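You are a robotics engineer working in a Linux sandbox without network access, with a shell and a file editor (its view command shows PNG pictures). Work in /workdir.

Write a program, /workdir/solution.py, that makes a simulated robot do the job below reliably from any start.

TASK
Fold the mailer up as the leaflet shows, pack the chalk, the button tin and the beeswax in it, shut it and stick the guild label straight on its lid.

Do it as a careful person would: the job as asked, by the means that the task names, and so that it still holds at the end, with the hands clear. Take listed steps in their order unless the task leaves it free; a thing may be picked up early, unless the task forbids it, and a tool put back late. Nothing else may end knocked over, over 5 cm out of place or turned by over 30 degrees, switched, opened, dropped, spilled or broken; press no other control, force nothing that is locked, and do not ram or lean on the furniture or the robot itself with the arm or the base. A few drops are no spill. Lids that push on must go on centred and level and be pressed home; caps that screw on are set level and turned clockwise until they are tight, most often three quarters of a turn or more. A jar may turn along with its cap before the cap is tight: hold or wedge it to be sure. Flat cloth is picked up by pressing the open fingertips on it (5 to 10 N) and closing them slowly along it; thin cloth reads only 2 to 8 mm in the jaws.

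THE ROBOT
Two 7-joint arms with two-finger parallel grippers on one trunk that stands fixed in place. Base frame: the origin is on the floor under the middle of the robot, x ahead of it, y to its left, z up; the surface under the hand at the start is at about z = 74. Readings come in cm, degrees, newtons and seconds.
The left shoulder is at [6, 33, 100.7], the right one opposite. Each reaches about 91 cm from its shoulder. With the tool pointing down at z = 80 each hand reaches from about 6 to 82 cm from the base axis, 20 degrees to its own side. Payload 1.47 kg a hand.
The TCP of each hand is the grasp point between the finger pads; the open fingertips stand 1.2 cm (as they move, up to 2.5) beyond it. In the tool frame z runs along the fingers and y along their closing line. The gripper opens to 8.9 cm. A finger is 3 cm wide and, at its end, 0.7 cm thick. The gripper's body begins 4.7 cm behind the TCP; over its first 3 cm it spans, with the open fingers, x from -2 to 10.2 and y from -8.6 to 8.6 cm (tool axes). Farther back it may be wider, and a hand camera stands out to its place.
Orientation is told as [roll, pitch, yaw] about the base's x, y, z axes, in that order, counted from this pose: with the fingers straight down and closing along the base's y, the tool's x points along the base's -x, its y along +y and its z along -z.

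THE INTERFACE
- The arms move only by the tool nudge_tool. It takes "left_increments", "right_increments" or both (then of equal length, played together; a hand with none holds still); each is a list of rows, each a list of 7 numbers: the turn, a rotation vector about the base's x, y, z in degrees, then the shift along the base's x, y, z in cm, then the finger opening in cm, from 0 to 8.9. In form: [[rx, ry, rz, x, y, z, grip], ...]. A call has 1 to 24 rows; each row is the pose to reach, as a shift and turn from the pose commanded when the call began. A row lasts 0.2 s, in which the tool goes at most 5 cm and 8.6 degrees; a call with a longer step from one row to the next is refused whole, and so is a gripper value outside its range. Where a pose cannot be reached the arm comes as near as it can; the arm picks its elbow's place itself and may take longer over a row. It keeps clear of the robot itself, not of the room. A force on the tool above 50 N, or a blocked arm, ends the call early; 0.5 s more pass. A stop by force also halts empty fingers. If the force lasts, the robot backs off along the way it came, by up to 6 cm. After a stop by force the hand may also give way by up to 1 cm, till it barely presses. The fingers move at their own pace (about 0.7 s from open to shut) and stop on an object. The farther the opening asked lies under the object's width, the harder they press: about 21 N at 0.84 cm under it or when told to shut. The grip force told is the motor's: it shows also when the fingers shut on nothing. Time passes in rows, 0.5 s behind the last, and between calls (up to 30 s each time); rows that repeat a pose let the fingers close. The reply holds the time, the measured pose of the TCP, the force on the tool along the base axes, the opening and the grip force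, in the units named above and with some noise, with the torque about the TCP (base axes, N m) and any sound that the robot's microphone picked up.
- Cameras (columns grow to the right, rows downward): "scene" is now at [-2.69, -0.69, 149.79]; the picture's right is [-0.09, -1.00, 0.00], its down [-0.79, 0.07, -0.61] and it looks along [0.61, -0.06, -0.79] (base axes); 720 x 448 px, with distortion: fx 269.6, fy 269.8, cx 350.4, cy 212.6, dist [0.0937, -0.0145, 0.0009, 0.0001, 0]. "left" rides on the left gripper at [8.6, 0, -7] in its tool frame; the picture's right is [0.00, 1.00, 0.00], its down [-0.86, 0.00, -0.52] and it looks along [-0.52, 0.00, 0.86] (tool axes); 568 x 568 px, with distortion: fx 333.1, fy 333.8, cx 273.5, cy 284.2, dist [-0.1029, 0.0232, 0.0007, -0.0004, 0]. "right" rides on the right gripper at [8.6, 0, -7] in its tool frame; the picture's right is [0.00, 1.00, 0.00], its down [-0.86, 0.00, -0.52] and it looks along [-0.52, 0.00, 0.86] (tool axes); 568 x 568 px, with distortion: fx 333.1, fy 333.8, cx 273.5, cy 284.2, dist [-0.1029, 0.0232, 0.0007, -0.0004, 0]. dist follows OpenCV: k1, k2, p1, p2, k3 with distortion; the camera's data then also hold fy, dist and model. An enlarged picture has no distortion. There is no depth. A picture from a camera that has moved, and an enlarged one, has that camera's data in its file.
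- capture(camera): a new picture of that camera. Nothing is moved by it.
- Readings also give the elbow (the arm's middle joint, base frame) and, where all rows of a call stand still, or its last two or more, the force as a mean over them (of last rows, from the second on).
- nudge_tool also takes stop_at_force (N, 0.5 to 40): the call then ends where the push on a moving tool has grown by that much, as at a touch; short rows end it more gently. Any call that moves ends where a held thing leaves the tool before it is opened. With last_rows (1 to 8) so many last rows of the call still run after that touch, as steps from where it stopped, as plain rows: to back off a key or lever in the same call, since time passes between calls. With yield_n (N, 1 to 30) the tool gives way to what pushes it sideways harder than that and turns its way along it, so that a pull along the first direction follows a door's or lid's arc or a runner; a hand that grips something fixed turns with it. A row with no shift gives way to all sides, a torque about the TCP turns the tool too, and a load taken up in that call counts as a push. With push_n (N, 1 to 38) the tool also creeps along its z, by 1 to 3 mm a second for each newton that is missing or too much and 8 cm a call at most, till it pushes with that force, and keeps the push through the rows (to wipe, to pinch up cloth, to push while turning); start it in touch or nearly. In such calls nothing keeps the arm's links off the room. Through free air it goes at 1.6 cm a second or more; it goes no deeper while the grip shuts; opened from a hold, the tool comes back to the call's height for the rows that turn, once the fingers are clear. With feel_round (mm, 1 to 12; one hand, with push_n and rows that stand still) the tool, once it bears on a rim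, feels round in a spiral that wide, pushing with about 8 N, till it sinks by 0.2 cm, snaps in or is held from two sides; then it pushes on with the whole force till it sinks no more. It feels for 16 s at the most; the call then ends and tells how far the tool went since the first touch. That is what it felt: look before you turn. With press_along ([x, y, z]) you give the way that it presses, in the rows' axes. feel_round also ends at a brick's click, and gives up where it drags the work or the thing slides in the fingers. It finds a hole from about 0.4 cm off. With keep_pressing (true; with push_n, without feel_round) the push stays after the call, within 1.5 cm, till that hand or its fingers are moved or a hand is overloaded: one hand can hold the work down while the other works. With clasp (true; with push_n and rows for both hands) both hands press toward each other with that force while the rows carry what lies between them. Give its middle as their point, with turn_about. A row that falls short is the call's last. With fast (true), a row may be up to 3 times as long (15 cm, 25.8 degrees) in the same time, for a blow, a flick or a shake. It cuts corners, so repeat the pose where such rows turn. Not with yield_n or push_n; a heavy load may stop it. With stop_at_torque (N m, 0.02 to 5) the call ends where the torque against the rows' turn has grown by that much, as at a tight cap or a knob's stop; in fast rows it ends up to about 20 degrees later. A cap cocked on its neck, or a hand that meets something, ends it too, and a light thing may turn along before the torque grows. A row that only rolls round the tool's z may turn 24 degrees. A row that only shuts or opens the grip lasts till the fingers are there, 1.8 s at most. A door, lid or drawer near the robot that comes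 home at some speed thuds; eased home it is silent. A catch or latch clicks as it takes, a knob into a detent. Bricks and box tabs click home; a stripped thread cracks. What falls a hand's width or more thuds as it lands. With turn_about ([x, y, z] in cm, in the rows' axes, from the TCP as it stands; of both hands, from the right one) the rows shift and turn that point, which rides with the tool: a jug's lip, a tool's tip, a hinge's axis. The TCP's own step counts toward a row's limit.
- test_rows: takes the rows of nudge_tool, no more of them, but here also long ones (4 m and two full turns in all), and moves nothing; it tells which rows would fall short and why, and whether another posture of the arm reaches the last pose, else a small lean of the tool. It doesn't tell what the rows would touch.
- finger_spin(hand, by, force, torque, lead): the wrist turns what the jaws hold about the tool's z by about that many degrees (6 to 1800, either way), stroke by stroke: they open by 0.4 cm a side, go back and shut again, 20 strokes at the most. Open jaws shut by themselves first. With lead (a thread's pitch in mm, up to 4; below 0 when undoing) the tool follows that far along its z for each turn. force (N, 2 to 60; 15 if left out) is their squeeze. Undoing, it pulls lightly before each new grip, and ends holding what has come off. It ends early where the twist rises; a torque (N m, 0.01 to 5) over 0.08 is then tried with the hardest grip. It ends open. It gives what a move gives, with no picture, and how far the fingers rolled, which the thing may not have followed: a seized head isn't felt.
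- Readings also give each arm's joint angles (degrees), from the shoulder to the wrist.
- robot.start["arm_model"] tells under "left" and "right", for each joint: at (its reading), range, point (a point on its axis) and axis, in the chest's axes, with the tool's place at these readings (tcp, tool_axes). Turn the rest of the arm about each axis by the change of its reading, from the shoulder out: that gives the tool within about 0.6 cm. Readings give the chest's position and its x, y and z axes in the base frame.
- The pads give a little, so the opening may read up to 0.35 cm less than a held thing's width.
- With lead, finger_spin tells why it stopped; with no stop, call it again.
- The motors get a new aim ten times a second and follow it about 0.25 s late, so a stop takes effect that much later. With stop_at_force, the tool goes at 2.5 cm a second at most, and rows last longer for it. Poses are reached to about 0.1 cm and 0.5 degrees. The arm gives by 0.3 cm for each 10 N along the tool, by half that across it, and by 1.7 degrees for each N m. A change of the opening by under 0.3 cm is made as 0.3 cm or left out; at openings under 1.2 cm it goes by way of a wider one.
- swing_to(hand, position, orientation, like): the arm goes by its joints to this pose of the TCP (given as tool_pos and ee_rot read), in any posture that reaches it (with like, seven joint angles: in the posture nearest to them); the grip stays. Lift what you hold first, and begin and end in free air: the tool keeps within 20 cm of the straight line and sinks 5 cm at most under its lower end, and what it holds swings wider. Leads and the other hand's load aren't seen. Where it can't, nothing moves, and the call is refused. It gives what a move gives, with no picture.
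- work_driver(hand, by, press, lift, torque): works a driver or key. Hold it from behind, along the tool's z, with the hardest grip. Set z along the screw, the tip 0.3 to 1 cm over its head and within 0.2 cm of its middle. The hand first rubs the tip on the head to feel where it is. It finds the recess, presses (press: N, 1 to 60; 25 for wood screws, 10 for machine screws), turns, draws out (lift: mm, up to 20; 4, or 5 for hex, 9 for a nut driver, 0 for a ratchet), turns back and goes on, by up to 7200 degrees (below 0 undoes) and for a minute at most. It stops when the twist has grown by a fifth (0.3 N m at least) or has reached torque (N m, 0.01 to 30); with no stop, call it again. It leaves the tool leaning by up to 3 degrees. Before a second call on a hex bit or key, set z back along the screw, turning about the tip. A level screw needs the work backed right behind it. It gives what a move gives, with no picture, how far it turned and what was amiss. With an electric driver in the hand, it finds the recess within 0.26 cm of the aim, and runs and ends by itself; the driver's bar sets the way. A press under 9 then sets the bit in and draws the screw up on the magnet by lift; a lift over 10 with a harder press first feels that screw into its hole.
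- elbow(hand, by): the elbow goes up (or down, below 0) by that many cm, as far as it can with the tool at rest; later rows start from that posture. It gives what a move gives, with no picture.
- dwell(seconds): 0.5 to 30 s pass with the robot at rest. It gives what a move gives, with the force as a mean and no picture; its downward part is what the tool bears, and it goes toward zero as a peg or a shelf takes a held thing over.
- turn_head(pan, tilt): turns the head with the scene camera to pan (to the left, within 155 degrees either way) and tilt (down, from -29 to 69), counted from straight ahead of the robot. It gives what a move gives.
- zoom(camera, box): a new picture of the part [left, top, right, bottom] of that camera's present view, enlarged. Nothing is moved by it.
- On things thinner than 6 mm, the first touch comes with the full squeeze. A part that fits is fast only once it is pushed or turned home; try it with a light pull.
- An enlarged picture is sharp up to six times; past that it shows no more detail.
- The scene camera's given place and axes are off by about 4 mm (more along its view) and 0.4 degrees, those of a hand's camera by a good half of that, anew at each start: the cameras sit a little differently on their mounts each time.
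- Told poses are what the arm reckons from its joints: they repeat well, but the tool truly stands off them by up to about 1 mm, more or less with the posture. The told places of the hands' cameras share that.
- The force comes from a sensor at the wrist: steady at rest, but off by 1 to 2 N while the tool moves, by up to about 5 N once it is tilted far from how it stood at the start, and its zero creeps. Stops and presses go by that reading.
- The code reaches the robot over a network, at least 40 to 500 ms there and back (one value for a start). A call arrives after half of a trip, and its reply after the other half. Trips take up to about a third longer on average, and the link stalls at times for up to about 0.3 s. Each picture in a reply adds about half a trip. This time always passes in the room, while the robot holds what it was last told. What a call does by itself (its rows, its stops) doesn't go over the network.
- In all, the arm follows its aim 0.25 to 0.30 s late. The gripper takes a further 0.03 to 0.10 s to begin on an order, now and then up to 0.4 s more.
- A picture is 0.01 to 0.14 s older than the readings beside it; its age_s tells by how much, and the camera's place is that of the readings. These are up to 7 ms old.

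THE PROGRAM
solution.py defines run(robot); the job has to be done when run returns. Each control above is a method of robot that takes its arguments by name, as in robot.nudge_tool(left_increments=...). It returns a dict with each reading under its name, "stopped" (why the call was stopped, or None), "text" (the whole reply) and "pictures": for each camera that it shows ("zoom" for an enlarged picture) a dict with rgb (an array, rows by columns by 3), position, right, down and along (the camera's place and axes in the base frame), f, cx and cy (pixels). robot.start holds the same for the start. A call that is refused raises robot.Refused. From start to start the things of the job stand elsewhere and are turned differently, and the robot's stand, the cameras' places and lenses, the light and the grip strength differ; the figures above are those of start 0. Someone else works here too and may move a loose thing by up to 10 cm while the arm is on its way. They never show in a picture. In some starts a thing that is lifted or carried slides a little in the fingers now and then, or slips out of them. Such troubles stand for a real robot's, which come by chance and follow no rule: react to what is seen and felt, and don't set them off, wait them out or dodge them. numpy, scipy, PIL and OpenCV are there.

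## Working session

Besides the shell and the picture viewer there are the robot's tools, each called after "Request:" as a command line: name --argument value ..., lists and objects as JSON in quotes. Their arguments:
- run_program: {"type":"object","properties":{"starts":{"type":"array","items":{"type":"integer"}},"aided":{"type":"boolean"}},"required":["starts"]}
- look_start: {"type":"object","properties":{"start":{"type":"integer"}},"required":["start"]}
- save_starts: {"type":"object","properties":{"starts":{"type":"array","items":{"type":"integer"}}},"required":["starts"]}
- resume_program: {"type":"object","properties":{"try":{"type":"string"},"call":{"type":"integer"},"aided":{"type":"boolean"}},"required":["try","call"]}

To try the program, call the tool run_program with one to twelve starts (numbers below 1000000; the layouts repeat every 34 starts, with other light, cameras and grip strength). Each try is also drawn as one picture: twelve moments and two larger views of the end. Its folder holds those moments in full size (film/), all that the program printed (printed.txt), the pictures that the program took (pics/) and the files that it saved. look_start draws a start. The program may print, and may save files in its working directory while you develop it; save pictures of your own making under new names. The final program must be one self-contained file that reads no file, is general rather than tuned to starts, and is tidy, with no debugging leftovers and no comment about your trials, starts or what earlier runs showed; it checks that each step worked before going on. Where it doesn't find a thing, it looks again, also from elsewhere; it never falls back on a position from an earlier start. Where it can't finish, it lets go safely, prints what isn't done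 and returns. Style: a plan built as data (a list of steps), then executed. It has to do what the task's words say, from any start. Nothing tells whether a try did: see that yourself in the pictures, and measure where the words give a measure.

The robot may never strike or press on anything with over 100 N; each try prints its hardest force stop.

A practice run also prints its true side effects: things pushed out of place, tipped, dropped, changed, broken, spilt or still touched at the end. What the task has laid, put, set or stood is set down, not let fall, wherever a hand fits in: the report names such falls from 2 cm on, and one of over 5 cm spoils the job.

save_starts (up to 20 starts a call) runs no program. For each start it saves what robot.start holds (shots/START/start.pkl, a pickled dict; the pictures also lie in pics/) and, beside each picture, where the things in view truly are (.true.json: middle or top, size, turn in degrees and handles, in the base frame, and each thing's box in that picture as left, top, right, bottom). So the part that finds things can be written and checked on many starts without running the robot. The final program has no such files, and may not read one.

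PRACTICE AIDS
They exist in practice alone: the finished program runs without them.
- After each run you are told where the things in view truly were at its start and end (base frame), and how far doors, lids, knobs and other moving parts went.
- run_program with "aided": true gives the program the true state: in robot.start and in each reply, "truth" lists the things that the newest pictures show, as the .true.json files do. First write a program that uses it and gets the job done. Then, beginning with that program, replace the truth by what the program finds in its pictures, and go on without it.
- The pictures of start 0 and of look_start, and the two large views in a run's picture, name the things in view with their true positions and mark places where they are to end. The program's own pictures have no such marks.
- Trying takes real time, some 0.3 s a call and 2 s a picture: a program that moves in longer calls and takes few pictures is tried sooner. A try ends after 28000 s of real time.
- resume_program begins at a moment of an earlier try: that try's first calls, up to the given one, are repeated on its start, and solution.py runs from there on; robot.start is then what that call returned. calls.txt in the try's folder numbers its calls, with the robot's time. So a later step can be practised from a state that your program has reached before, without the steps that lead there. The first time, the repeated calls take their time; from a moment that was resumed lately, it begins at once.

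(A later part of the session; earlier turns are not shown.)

```bash
cd /workdir && dev/lg 074_start105 2 3; dev/lg 074_start107 1 1 | tail -60
```

```text
== 2 fold the front wall up call 89
90 t152 sw fold_front_wall:19 l(9.04,2.00,13.02) F(-2,-1,-1) w0.00
91 t154 fold_front_wall:19 l(9.04,2.03,13.05) F(-2,-1,-1) w4.01
92 t155 sw fold_front_wall:19 r(11.95,-13.02,13.06) w0.00
93 t158 fold_front_wall:20 l(-3.04,1.45,1.16) F(-2,0,2) w4.01 r(8.05,-13.03,8.03) w0.00
94 t160 fold_front_wall:21 l(-3.14,1.43,1.07) F(4,-8,26) w4.15
95 t161 fold_front_wall:22 r(4.03,-12.06,-3.43) F(1,0,0) w0.00
96 t164 fold_front_wall:23 r(4.07,-10.51,0.40) F(2,-3,-3) w0.00 fw=28
97 t168 fold_front_wall:25 r(3.91,-1.77,2.55) F(5,-9,15) w0.00 fw=143 lfe=-15 rfe=-15
98 t172 dw fold_front_wall:28 l(-3.24,1.71,1.07) F(1,-3,25) w4.08 r(3.91,-1.62,2.39) F(3,-6,11) w0.00 fw=146 lfe=-27 rfe=-27
99 t176 fold_front_wall:29 r(21.97,-7.96,13.97) w0.00 fw=82 rfe=-10
100 t177 fold_front_wall:31 l(-3.01,1.36,2.18) F(-2,-1,-1) w3.89 >> stopped in row 1 (left hand): the held thing left the tool; the commanded pose is now the measured one
101 t178 fold_front_wall:31 l(-3.11,1.45,3.59) F(-2,-1,-1) w3.89
102 t181 fold_front_wall:32 l(18.05,-2.00,14.00) F(-1,0,-1) w3.89 lfe=-10
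 see mailer: err [-0.17 -0.08] 0.0 [46.13 1.72] -90.0 {} misfit 0.0 |
== 3 start the back crease call 103
104 t183 sw start_back_crease:3 l(13.98,8.21,13.07) F(-1,0,-2) w3.89
105 t184 start_back_crease:3 l(14.01,8.23,13.03) F(-1,-1,-2) w0.00
106 t187 sw start_back_crease:3 r(9.95,-3.99,12.99) w0.00
107 t188 start_back_crease:3 r(9.99,-4.02,13.00) w4.51
108 t190 start_back_crease:4 r(3.92,-5.71,3.29) w4.51
109 t191 start_back_crease:5 r(4.06,-5.71,3.39) w0.29 fw=80
110 t192 start_back_crease:6 l(5.02,8.25,1.60) F(-1,-1,-2) w0.00
111 t194 start_back_crease:7 l(4.97,8.23,1.20) F(1,-6,10) w0.00
 MOVED mailer [46.3, 1.7, 74.2] -90.0 > [47.2, 1.3, 76.7] -88.0
112 t197 start_back_crease:8 r(4.14,0.51,10.45) F(2,-1,-1) w0.31 bw=27 fw=98
113 t199 dw start_back_crease:9 l(4.80,8.42,1.23) F(-2,-2,9) w0.00 r(4.14,0.53,10.43) F(2,-2,-2) w0.31
 MOVED mailer [47.2, 1.3, 76.7] -89.0 > [46.5, 1.5, 74.6] -90.0
114 t201 start_back_crease:10 r(4.06,-3.36,7.66) F(3,0,1) w0.31 bw=6 low=2
115 t202 start_back_crease:11 l(5.04,8.12,1.93) F(-1,-1,-2) w0.00 fw=96
116 t204 start_back_crease:12 l(19.00,8.20,12.05) F(-2,-1,-2) w0.00
117 t205 start_back_crease:13 r(3.82,-5.11,5.54) w0.31 bw=8 fw=81 >> stopped in row 5 (right hand): the force on the tool passed its limit at 50 N (the readings are from after the stop); the commanded pose is
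118 t206 let_go:7 l(18.93,8.22,11.98) F(-2,0,-2) w1.99
119 t208 let_go:8 l(23.48,8.19,17.30) F(-1,-1,-2) w1.99
120 t209 let_go:9 l(29.35,8.22,25.29) F(-2,-1,-2) w1.99
121 t210 let_go:7 r(3.76,-5.10,5.53) w2.28
122 t212 let_go:8 r(8.11,-5.93,11.04) w2.28
123 t213 let_go:9 r(14.03,-5.97,18.99) w2.28
 see chalk: err [-0.3 0. ] 5.0
75 t144 sw slide_mailer:25 l(17.15,-7.52,13.39) w0.00
76 t148 sw slide_mailer:25 r(17.09,7.53,13.01) w0.00
77 t150 slide_mailer:26 l(17.06,-7.51,2.99) F(0,0,-1) w0.00 r(17.14,7.58,2.98) F(1,1,0) w0.00
 see mailer: err [-0.13 0.02] 0.0 [57.37 1.62] -179.0 {} misfit 0.4 |
79 t152 slide_mailer:30 l(17.15,-7.50,0.68) w0.00 r(17.10,7.56,0.48) F(0,1,0) w0.00
80 t154 slide_mailer:31 l(15.67,-5.99,0.16) F(0,1,2) w0.00 r(16.05,6.27,-0.16) F(7,4,1) w0.00
81 t156 slide_mailer:32 l(16.82,-8.75,0.16) F(0,0,3) w0.00 r(16.09,5.96,-0.53) F(4,2,4) w0.00 row=-2 rwt=-2 >> stopped in row 4 (right hand): the force on the tool passed its limit at 60 N (the readings are from after the stop); t
82 t157 let_go:7 l(16.85,-8.76,0.16) F(-1,0,4) w2.00
83 t158 let_go:8 l(16.02,-9.02,6.98) w2.00
84 t159 let_go:9 l(16.13,-14.94,14.98) w2.00
85 t161 let_go:7 r(16.19,5.84,-0.51) F(2,-1,2) w1.95
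86 t162 let_go:8 r(15.67,5.81,6.37) w2.00
87 t163 let_go:9 r(15.72,11.81,14.30) F(0,0,-1) w2.00
88 t164 hands_aside:5 l(16.17,-14.98,14.90) w2.00
89 t168 sw hands_aside:6 l(-22.62,-42.85,28.42) w2.00
90 t169 hands_aside:5 r(15.71,11.79,14.33) w2.00
91 t173 sw hands_aside:6 r(24.21,45.17,28.49) F(0,1,0) w2.00
 see mailer: err [-0.02 0.07] 0.4 [57.38 2.58] -180.6 {} misfit 0.4 |
 see button tin: err [0.2 0.2] 0.0
 see beeswax: err [-0.3  0.02] -12.0
 see chalk: err [-0.3 0. ] 5.0
93 t180 sw slide_mailer:25 l(17.16,-7.54,13.35) w2.00
94 t181 slide_mailer:25 l(17.08,-7.62,13.45) w0.00
95 t185 sw slide_mailer:25 r(17.10,7.53,12.94) F(1,1,0) w2.00
96 t186 slide_mailer:25 r(17.09,7.54,13.01) F(0,1,0) w0.00
97 t188 slide_mailer:26 l(17.10,-7.61,3.22) w0.00 r(17.11,7.52,2.99) F(0,1,0) w0.00
 see mailer: err [-0.08 -0. ] 0.4 [57.32 2.5 ] -180.6 {} misfit 0.3 |
99 t189 slide_mailer:30 l(17.05,-7.58,0.57) F(-1,1,0) w0.00 r(17.10,7.53,0.48) w0.00
100 t191 slide_mailer:31 l(15.65,-6.04,0.15) F(1,-1,2) w0.00 r(15.80,6.14,-0.10) F(4,2,1) w0.00
101 t192 slide_mailer:32 l(16.68,-8.58,0.16) F(-3,1,3) w0.00 r(15.92,5.80,0.18) F(4,-3,3) w0.00 >> stopped in row 3 (right hand): the force on the tool passed its limit at 66 N (the readings are from after the stop); the commanded
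102 t194 let_go:7 l(16.81,-8.64,0.20) F(0,1,2) w2.00
103 t195 let_go:8 l(15.90,-8.88,6.91) w2.00
104 t196 let_go:9 l(15.84,-14.83,14.86) w2.00
105 t197 let_go:7 r(15.58,6.19,0.09) F(1,2,5) w2.00
106 t199 let_go:8 r(15.50,6.05,6.80) F(0,1,0) w2.00
107 t200 let_go:9 r(15.42,12.06,14.82) w2.00
108 t202 hands_aside:5 l(15.92,-14.85,14.86) w2.00
109 t206 sw hands_aside:6 l(-23.69,-41.25,28.47) w2.00
110 t206 hands_aside:5 r(15.42,12.07,14.78) F(0,1,0) w2.00
111 t210 sw hands_aside:6 r(22.92,46.74,28.46) F(1,1,0) w2.00
 see mailer: err [-0.15 0.02] 0.2 [57.35 3.12] -181.8 {} misfit 0.4 |
 see button tin: err [0.03 0.22] 0.0
 see beeswax: err [-0.3  0.02] -12.0
 see chalk: err [-0.25 -0.02] 5.0
113 t217 sw slide_mailer:25 l(17.17,-7.50,13.42) w2.00
114 t219 slide_mailer:25 l(17.14,-7.53,13.47) w0.00
115 t223 sw slide_mailer:25 r(17.05,7.54,12.95) F(0,1,0) w2.00
116 t224 slide_mailer:25 r(17.05,7.56,13.01) F(1,1,0) w0.00
117 t226 slide_mailer:26 l(17.18,-7.51,3.26) w0.00 r(17.13,7.55,3.01) F(1,1,0) w0.00
 see mailer: err [-0.2 -0.05] 0.2 [57.3  3.05] -181.8 {} misfit 0.3 |
119 t227 slide_mailer:30 l(17.07,-7.60,0.66) F(0,0,-1) w0.00 r(17.13,7.54,0.43) w0.00
120 t230 slide_mailer:31 l(15.71,-6.05,0.15) F(1,0,1) w0.00 r(15.68,6.07,-0.06) F(3,1,-1) w0.00
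121 t231 slide_mailer:32 l(16.38,-9.12,0.15) F(0,3,2) w0.00 r(15.71,5.88,-0.18) F(6,1,2) w0.00 >> stopped in row 4 (right hand): the force on the tool passed its limit at 56 N (the readings are from after the stop); the commanded 
122 t232 let_go:7 l(16.43,-9.32,0.16) F(-1,1,2) w2.00
123 t234 let_go:8 l(15.73,-9.65,6.86) w2.00
124 t235 let_go:9 l(15.64,-15.62,14.99) F(0,0,1) w2.00
125 t237 let_go:7 r(15.80,5.74,-0.21) F(3,-1,0) w1.95
126 t238 let_go:8 r(15.34,5.71,6.59) F(1,1,0) w2.00
127 t240 let_go:9 r(15.10,11.68,14.58) F(0,1,0) w2.00
```

```bash
cd /workdir && grep -B8 -A14 'MOVED chalk \[67.1' runs/074_start102/log.txt | cut -c1-200; for s in 102 106 108 110; do echo == $s; dev/lg 074_start$s 5 5 'bend_ear:2|ears:7|see|MOVED'; done; cat runs/074_start105/printed.txt; ls runs/074_start105 | head -30
```

```text
246 t434 nu set_down:7  l(-4.70,1.71,1.53) F(-1,0,-1) w4.88 bw=90 fw=90 liw=86 rbe=89 rfe=89 riw=86 row=90 rwt=93
247 t435 nu set_down:8  l(-4.67,1.56,4.11) F(-1,0,-1) w4.88 bw=90 fw=90 liw=86 rbe=89 rfe=89 riw=86 row=90 rwt=93
248 t438 nu pack:19  l(25.04,-1.11,13.77) F(-1,-0,-1) w4.88 lbe=89 lfe=89 liw=86 low=90 lwt=94 rfe=89 row=90 rwt=93
== 11 pack the chalk call 248
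249 t441 sw pick_up:10  l(28.49,23.60,12.64) F(-0,1,0) w4.88 fw=90 rbe=89 rfe=89 riw=86 row=90 rwt=93
250 t442 nu pick_up:10  l(28.48,23.60,12.85) F(0,0,-0) w6.14 fw=90 rbe=89 rfe=89 riw=86 row=90 rwt=93
251 t443 nu pick_up:11  l(28.48,23.62,6.87) F(-0,0,0) w6.14 lbe=89 rbe=89 rfe=89 riw=86 row=90 rwt=93
  see chalk: err [-0.25  0.48] -1.8
  MOVED chalk [67.1, 31.0, 74.8] -11.0 > [71.4, 26.8, 74.8] -14.0
253 t445 nu pick_up:21  l(29.11,23.87,3.41) F(-0,0,-1) w6.14 fw=90 rbe=89 rfe=89 riw=86 row=90 rwt=93
  MOVED chalk [71.4, 26.8, 74.8] -14.0 > [73.4, 24.8, 74.8] -18.0
254 t447 nu pick_up:22  l(29.12,23.88,0.81) F(-0,-0,-0) w6.14 lbe=89 rbe=89 rfe=89 riw=86 row=90 rwt=93
255 t448 nu pick_up:23  l(29.12,23.96,1.29) F(0,0,-0) w2.96 fw=90 rbe=89 rfe=89 riw=86 row=90 rwt=93
256 t450 nu pick_up:27  l(29.12,23.96,1.29) F(0,0,-0) w6.14 fw=90 rbe=89 rfe=89 riw=86 row=90 rwt=93
257 t451 nu pick_up:28  l(29.14,23.89,12.86) F(-0,0,0) w6.14 fw=90 rbe=89 rfe=89 riw=86 row=90 rwt=93
258 t452 sw pick_up:10  l(29.14,23.89,12.87) F(-0,0,-0) w6.14 fw=90 rbe=89 rfe=89 riw=86 row=90 rwt=93
259 t453 nu pick_up:11  l(29.10,23.83,6.86) F(-0,0,0) w6.14 fw=90 rbe=89 rfe=89 riw=86 row=90 rwt=93
  see chalk: err [-0.2  0.5] 0.4
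261 t454 nu pick_up:28  l(29.13,23.85,12.82) F(-0,-0,-1) w6.14 fw=90 rbe=89 rfe=89 riw=86 row=90 rwt=93
262 t456 sw pick_up:10  l(23.11,28.78,12.85) F(-1,0,0) w6.14 fw=90 rbe=89 rfe=89 riw=86 row=90 rwt=93
263 t457 nu pick_up:11  l(23.12,28.78,6.93) F(-1,0,-0) w6.14 fw=90 rbe=89 rfe=89 riw=86 row=90 rwt=93
  see chalk: err [0.05 0.35] 0.0
265 t458 nu pick_up:21  l(22.96,29.15,3.80) F(-1,1,0) w6.14 fw=90 rbe=89 rfe=89 riw=86 row=90 rwt=93
== 102
== 5 fold the right ears in call 127
134 t245 fold_right_ears:7 l(4.47,9.36,18.27) F(-3,1,2) w0.33 bw=76
 see mailer: err [-0.02 -0. ] 0.0 [45.28 1.8 ] -89.0 {'back': 78} misfit 0.0 |
137 t251 bend_ear:2 r(7.36,-3.07,2.11) F(1,0,0) w0.00 rfe=141
142 t262 bend_ear:2 r(7.29,2.96,1.86) F(1,-1,0) w0.00 J7!5 bw=74 rbe=141
 see mailer: err [ 0.03 -0.13] 0.1 [44.83 1.87] -88.9 {'back': 77} misfit 0.0 |
== 106
== 5 fold the right ears in call 107
114 t217 fold_right_ears:7 l(4.45,9.43,18.20) F(0,0,2) w0.27 bw=76
 see mailer: err [-0.07 0.07] 0.0 [45.43 3.47] -89.0 {'back': 77} misfit 0.1 |
117 t223 bend_ear:2 r(7.34,-3.13,2.09) F(2,1,0) w0.00 rfe=144
122 t234 bend_ear:2 r(7.27,2.95,1.85) F(1,0,0) w0.00 J7!6 rbe=139
 see mailer: err [ 0.05 -0.05] -0.2 [45.15 3.55] -89.2 {'back': 76} misfit 0.0 |
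== 108
== 5 fold the right ears in call 120
127 t227 fold_right_ears:7 l(4.48,9.33,18.20) F(-1,0,1) w0.29 bw=76
 see mailer: err [-0.02 -0.03] 0.1 [45.28 1.67] -88.9 {'back': 78} misfit 0.0 |
130 t233 bend_ear:2 r(7.27,-2.96,2.15) F(-1,1,1) w0.00 rfe=140
135 t245 bend_ear:2 r(7.31,2.96,1.92) F(-1,1,1) w0.00 J7!5 rbe=138
 see mailer: err [-0.02 -0.13] 0.1 [44.98 1.67] -88.9 {'back': 77} misfit 0.0 |
== 110
== 5 fold the right ears in call 106
113 t208 fold_right_ears:7 l(4.52,9.38,18.13) F(0,1,1) w0.28 bw=76
 see mailer: err [-0.08 0.12] -0.3 [45.12 1.42] -89.3 {'back': 78} misfit 0.0 |
116 t214 bend_ear:2 r(7.29,-3.10,2.12) F(0,-1,-1) w0.00 rfe=144
121 t224 bend_ear:2 r(7.32,3.03,1.88) F(1,-2,-2) w0.00 J7!4 bw=74 rbe=140
 see mailer: err [ 0. -0.] -0.9 [44.7 1.6] -89.9 {'back': 76} misfit 0.0 |
Trouble on trying to start the back crease: stopped in row 5 (right hand): the force on the tool passed its limit at 50 N (the readings are from after the stop); the commanded pose is now the measured one
FAILED at 3 start the back crease call 123
calls.txt
film
film.png
log.txt
p011_calibrate.pkl
p012_calibrate.pkl
p017_overview.pkl
p021_pick_up.pkl
p025_pick_up.pkl
p039_pick_up.pkl
p052_pick_up.pkl
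p064_overview.pkl
p070_look.pkl
p079_overview.pkl
p083_look.pkl
p088_look.pkl
p089_look.pkl
p103_look.pkl
pics
printed.txt
solution.py
state0.pkl
state1.pkl
state2.pkl
state3.pkl
```

```bash
cd /workdir; cat dev/dry; cat dev/dryall; cat dev/sub.py
```

```text
#!/usr/bin/env python3
"dry layouts first last : kinematic dry run with vision replaced by the truth"
import sys,pickle,os,time; sys.path.insert(0,'/workdir/dev')
import v, geo, numpy as np
from layouts import layout
S=v.src(''); globals().update(S)
EDGE=[38,43,38,38,38,43,38,38,38,43,38,38,43,38,38,38,38,38,43,38,38,38,38,43,43,38,38,43,38,38,38,38,38,38]
VERB=os.environ.get('V')
class Fake:
    class Refused(Exception): pass
    def __init__(s,i):
        st=s.st=pickle.load(open(f'/workdir/shots/{i}/start.pkl','rb')); s.k={h:geo.Kin(st['arm_model'][h],vec(0,0,100.71)) for h in geo.H}; s.q={h:np.radians(st[h+'_joint angles']) for h in geo.H}
        s.p={h:[vec(*st[h+'_tool_pos']),geo.rpy(st[h+'_ee_rot']),8.87] for h in geo.H}; s.t=0; s.n=0; s.start=s.reply(); s.start['arm_model']=st['arm_model']; s.low={h:[] for h in geo.H}; s.notes=[]
    def reply(s):
        r=dict(clock=s.t,stopped=None,text=''); r['chest position']=[0,0,100.71]
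        for h in geo.H: r.update({h+'_tool_pos':list(s.p[h][0]),h+'_ee_rot':list(geo.to_rpy(s.p[h][1])),h+'_width':s.p[h][2]+.8*(s.p[h][2]>2.9 or s.p[h][2]==0),h+'_ft_force':[0,0,0],h+'_grasp_force':20,h+'_joint angles':list(np.degrees(s.q[h]))})
        return r
    def where(s):
        f=sys._getframe(2); st=[]
        while f:
            if '/src/' in f.f_code.co_filename and 'b_arm' not in f.f_code.co_filename: st.append(f'{f.f_code.co_name}:{f.f_lineno}')
            f=f.f_back
        return st[0] if st else ''
    def check(s,w,hs):
        bs={h:geo.world(*s.p[h]) for h in geo.H}; cl={h:geo.cloud(bs[h]) for h in geo.H}
        def low(k,x): w[k]=min(w.get(k,x),x)
        if norm(s.p['left'][0]-s.p['right'][0])<45: low('hh',min(geo.dist(bs['left'],*cl['right']),geo.dist(bs['right'],*cl['left'])))
        for h in hs:
            X,N=cl[h]; m=~np.isin(N,('pad','back'))&(X[:,0]>s.edge); 
            if m.any(): i=X[m,2].argmin(); low(h[0]+'table',(round(float(X[m][i,2]-74),1)+.6,str(N[m][i])))
            if s.tag!='take': d=np.abs(s.feeder.local(X)-(0,0,3.8))-(6,5.9,3.8); d=np.linalg.norm(np.maximum(d,0),axis=1); low(h[0]+'feeder',(round(float(d.min()),1),str(N[d.argmin()])))
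            if s.card and X[:,2].min()<100: P=np.vstack([np.einsum('ab,bc->ac',W[len(c)],c) for c in folded(s.job.creases)]); low(h[0]+'card',geo.dist(bs[h],s.job.box.world(P),None,()))
            if s.tag=='fold' and s.job.box: s.low[h].append(s.job.box.local(X[X[:,2]<82.5])); s.by.setdefault(h[0]+s.where2(),[]).append(s.low[h][-1])
    card=False; by={}
    def where2(s): return s.where()
    def say(s,w):
        w={a:b for a,b in w.items() if a.upper()[1:]==a[1:] or b[0]<(2 if a=='hh' else 1)}
        if w: s.notes.append(f'   {s.where()} '+' '.join(f'{a}{b}' for a,b in w.items()))
    def nudge_tool(s,**k):
        hs=[h for h in geo.H if h+'_increments' in k]; p0={h:list(s.p[h]) for h in hs}; w={}; n=len(k[hs[0]+'_increments']); assert n<=24
        for i in range(n):
            for h in hs:
                r=k[h+'_increments'][i]; p=p0[h][0]+r[3:6]; R=Rotation.from_rotvec(r[:3],degrees=True).as_matrix()@p0[h][1]
                assert norm(p-s.p[h][0])<=5.001 and norm(rotvec(R@s.p[h][1].T))<8.6
                s.p[h]=[p,R,r[6]]; q,e=s.k[h].track(p,R,s.q[h]); mg=np.degrees(np.minimum(q-s.k[h].lim[:,0],s.k[h].lim[:,1]-q)); j=np.degrees(np.abs(q-s.q[h]).max()); s.q[h]=q
                if e>6e-3: w[h[0]+'REACH']=(round(float(e*30),1),)
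                if mg.min()<4: w[h[0]+'JOINT']=(int(mg.argmin()+1),round(mg.min()))
                if j>40: w[h[0]+'JUMP']=(round(j),)
            if i%3==0 or i==n-1: s.check(w,hs)
        s.t+=n*.2+.7; s.n+=1; s.say(w); return s.reply()
    def swing_to(s,hand,position,orientation,like):
        q0=s.q[hand]; w={}; s.card=s.job.box is not None and bool(s.job.creases)
        for t in np.linspace(0,1,8)[1:]: s.p[hand][:2]=s.k[hand].fk(q0+(np.radians(like)-q0)*t)[:2]; s.check(w,[hand])
        s.card=False; s.p[hand][:2]=[vec(*position),geo.rpy(orientation)]; s.q[hand]=np.radians(like); s.t+=3; s.n+=1; s.say({'SW'+a if 0 else a:b for a,b in w.items()}); return s.reply()
    def dwell(s,seconds): s.t+=seconds+.5; s.n+=1; return s.reply()
rs=np.random.RandomState(0); W={n:np.vstack([np.eye(n),rs.dirichlet(np.ones(n)*.3,80)]) for n in range(6,30)}
def one(i,first,last):
    T=layout(i); f=Fake(i); job=f.job=Job(f); f.edge=job.edge=EDGE[i]; t=T['guild label']; lab=Place(t['centre'],t['yaw']); f.feeder=Place(lab(0,5.3),lab.yaw)
    job.rig.box=Place(T['mailer']['centre'],T['mailer']['yaw']); job.loose={n:Place(T[n]['centre'],T[n]['yaw']) for n in ITEMS}
    if 'leaflet' in T: t=T['leaflet']; lf=Place(t['centre'],t['yaw']); leaf=lf.world(prism([(-20,-11.5),(20,-11.5),(20,20),(-20,20)],0,0))
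    else: a,b={1:((89,8),(94,-35)),6:((82.5,10.5),(76,-30)),7:((84,16),(87,-25)),11:((89,3),(85,-38)),20:((83,23),(88,-19)),31:((87,17),(85,-27))}.get(i,((f.edge+46,12),(f.edge+46,-28))); leaf=prism([a,b,(100,b[1]),(100,a[1])],0,0)
    job.room=distances(covered([f.feeder.world(prism(oblong(12,11.8),0,0)),leaf]))
    job.survey=job.hands_aside
    def look(*free,limit=0): pass
    job.look=look; job.find=lambda n,first=None: lab if n=='label' else job.loose[n]; job.rig.close_up=lambda *a: None; Hand.picture=lambda s:None
    S['find_thing']=lambda p,n,w=1: job.find(n); S['finger_error']=lambda *a:np.zeros(3); S['see_label']=lambda job,p,*a:p
    class PP: axes=0
    Hand.picture=lambda s:PP
    sl=S.setdefault('_sl',S['slide_mailer']); pa=S.setdefault('_pa',S['put_aside'])
    def slide(job,d,places): f.notes.append(f'  slide {d} '+' > '.join(f'{p.origin[0]:.0f},{p.origin[1]:.0f},{wrap(p.yaw):.0f}' for p in (places[0],places[len(places)//2],places[-1]))); return sl(job,d,places)
    def aside(job,n,need): a=job.loose[n].origin; pa(job,n,need); f.notes.append(f'  park {n} {a[:2].round()} > {job.loose[n].origin[:2].round()}')
    S['slide_mailer']=slide; S['put_aside']=aside
    if first>1: job.bench=job.rig.box=choose_bench(job); f.tag='take'; job.hands_aside()
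    for k,step in list(enumerate(PLAN))[first:last]:
        f.tag='take' if step.what=='take the label' else 'fold' if 2<=k<=8 or 12<=k<=15 else ''
        if step.what=='take the label':
            rd=Hand.reading; cnt=[0]
            def reading(s,key):
                x=rd(s,key); fn=sys._getframe(2)
                if key=='ft_force' and fn.f_code.co_name=='take_label': cnt[0]+=1; return x-lab.axes[:,1]*5*(cnt[0]==6)
                return x*0 if key=='width' else x
            Hand.reading=reading
        try: step.action(job,*step.arguments)
        except Failed as e: f.notes.append(f'   FAILED {step.what}: {e}'); break
        finally:
            if step.what=='take the label': Hand.reading=rd
    print(i,'bench',job.bench and job.bench.origin[:2],'t',round(f.t),'calls',f.n); last=None
    for n in f.notes:
        if n!=last: print(n)
        last=n
    return f
if __name__=='__main__':
    L=eval(sys.argv[1]); 
    for i in ([L] if isinstance(L,int) else L): f=one(i,int(sys.argv[2]),int(sys.argv[3]))
    pickle.dump({k:np.vstack(x) for k,x in f.by.items()},open('/tmp/sweep.pkl','wb'))
    if VERB:
        for h in geo.H:
            X=np.vstack(f.low[h])
            for z in (2.3,8.2): Y=X[X[:,2]<z]; print(h,z,[(v0,round(float(np.abs(Y[(Y[:,1]>=v0)&(Y[:,1]<v0+4),0]).max()))) for v0 in range(-24,32,4) if ((Y[:,1]>=v0)&(Y[:,1]<v0+4)).any()])
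#!/bin/bash
cd /workdir; L=${3:-range(34)}; timeout 560 dev/dry "list($L)[::2]" $1 $2 > /tmp/dryA.txt 2>&1 & timeout 560 dev/dry "list($L)[1::2]" $1 $2 > /tmp/dryB.txt 2>&1; wait
cat /tmp/dryA.txt /tmp/dryB.txt | grep -v "slide (1, 1)" | sed 's/button //; s/\. / /g; s/\.\]/]/g' | awk '/^  park/{printf "%s", $0; next} /^  slide/{printf " |%s", $0; next} {printf "\n%s",$0}' | sed 's/  park / P:/g; s/  slide / S/g' | cut -c1-250 > /tmp/dry.txt
def sub(p,*pairs):
    p='/workdir/src/'+p; s=open(p).read()
    for a,b in pairs:
        if isinstance(a,tuple): i=s.index(a[0]); a=s[i:s.index(a[1],i)] if a[1] else s[i:]
        assert a in s,a
        s=s.replace(a,b)
    open(p,'w').write(s)
```

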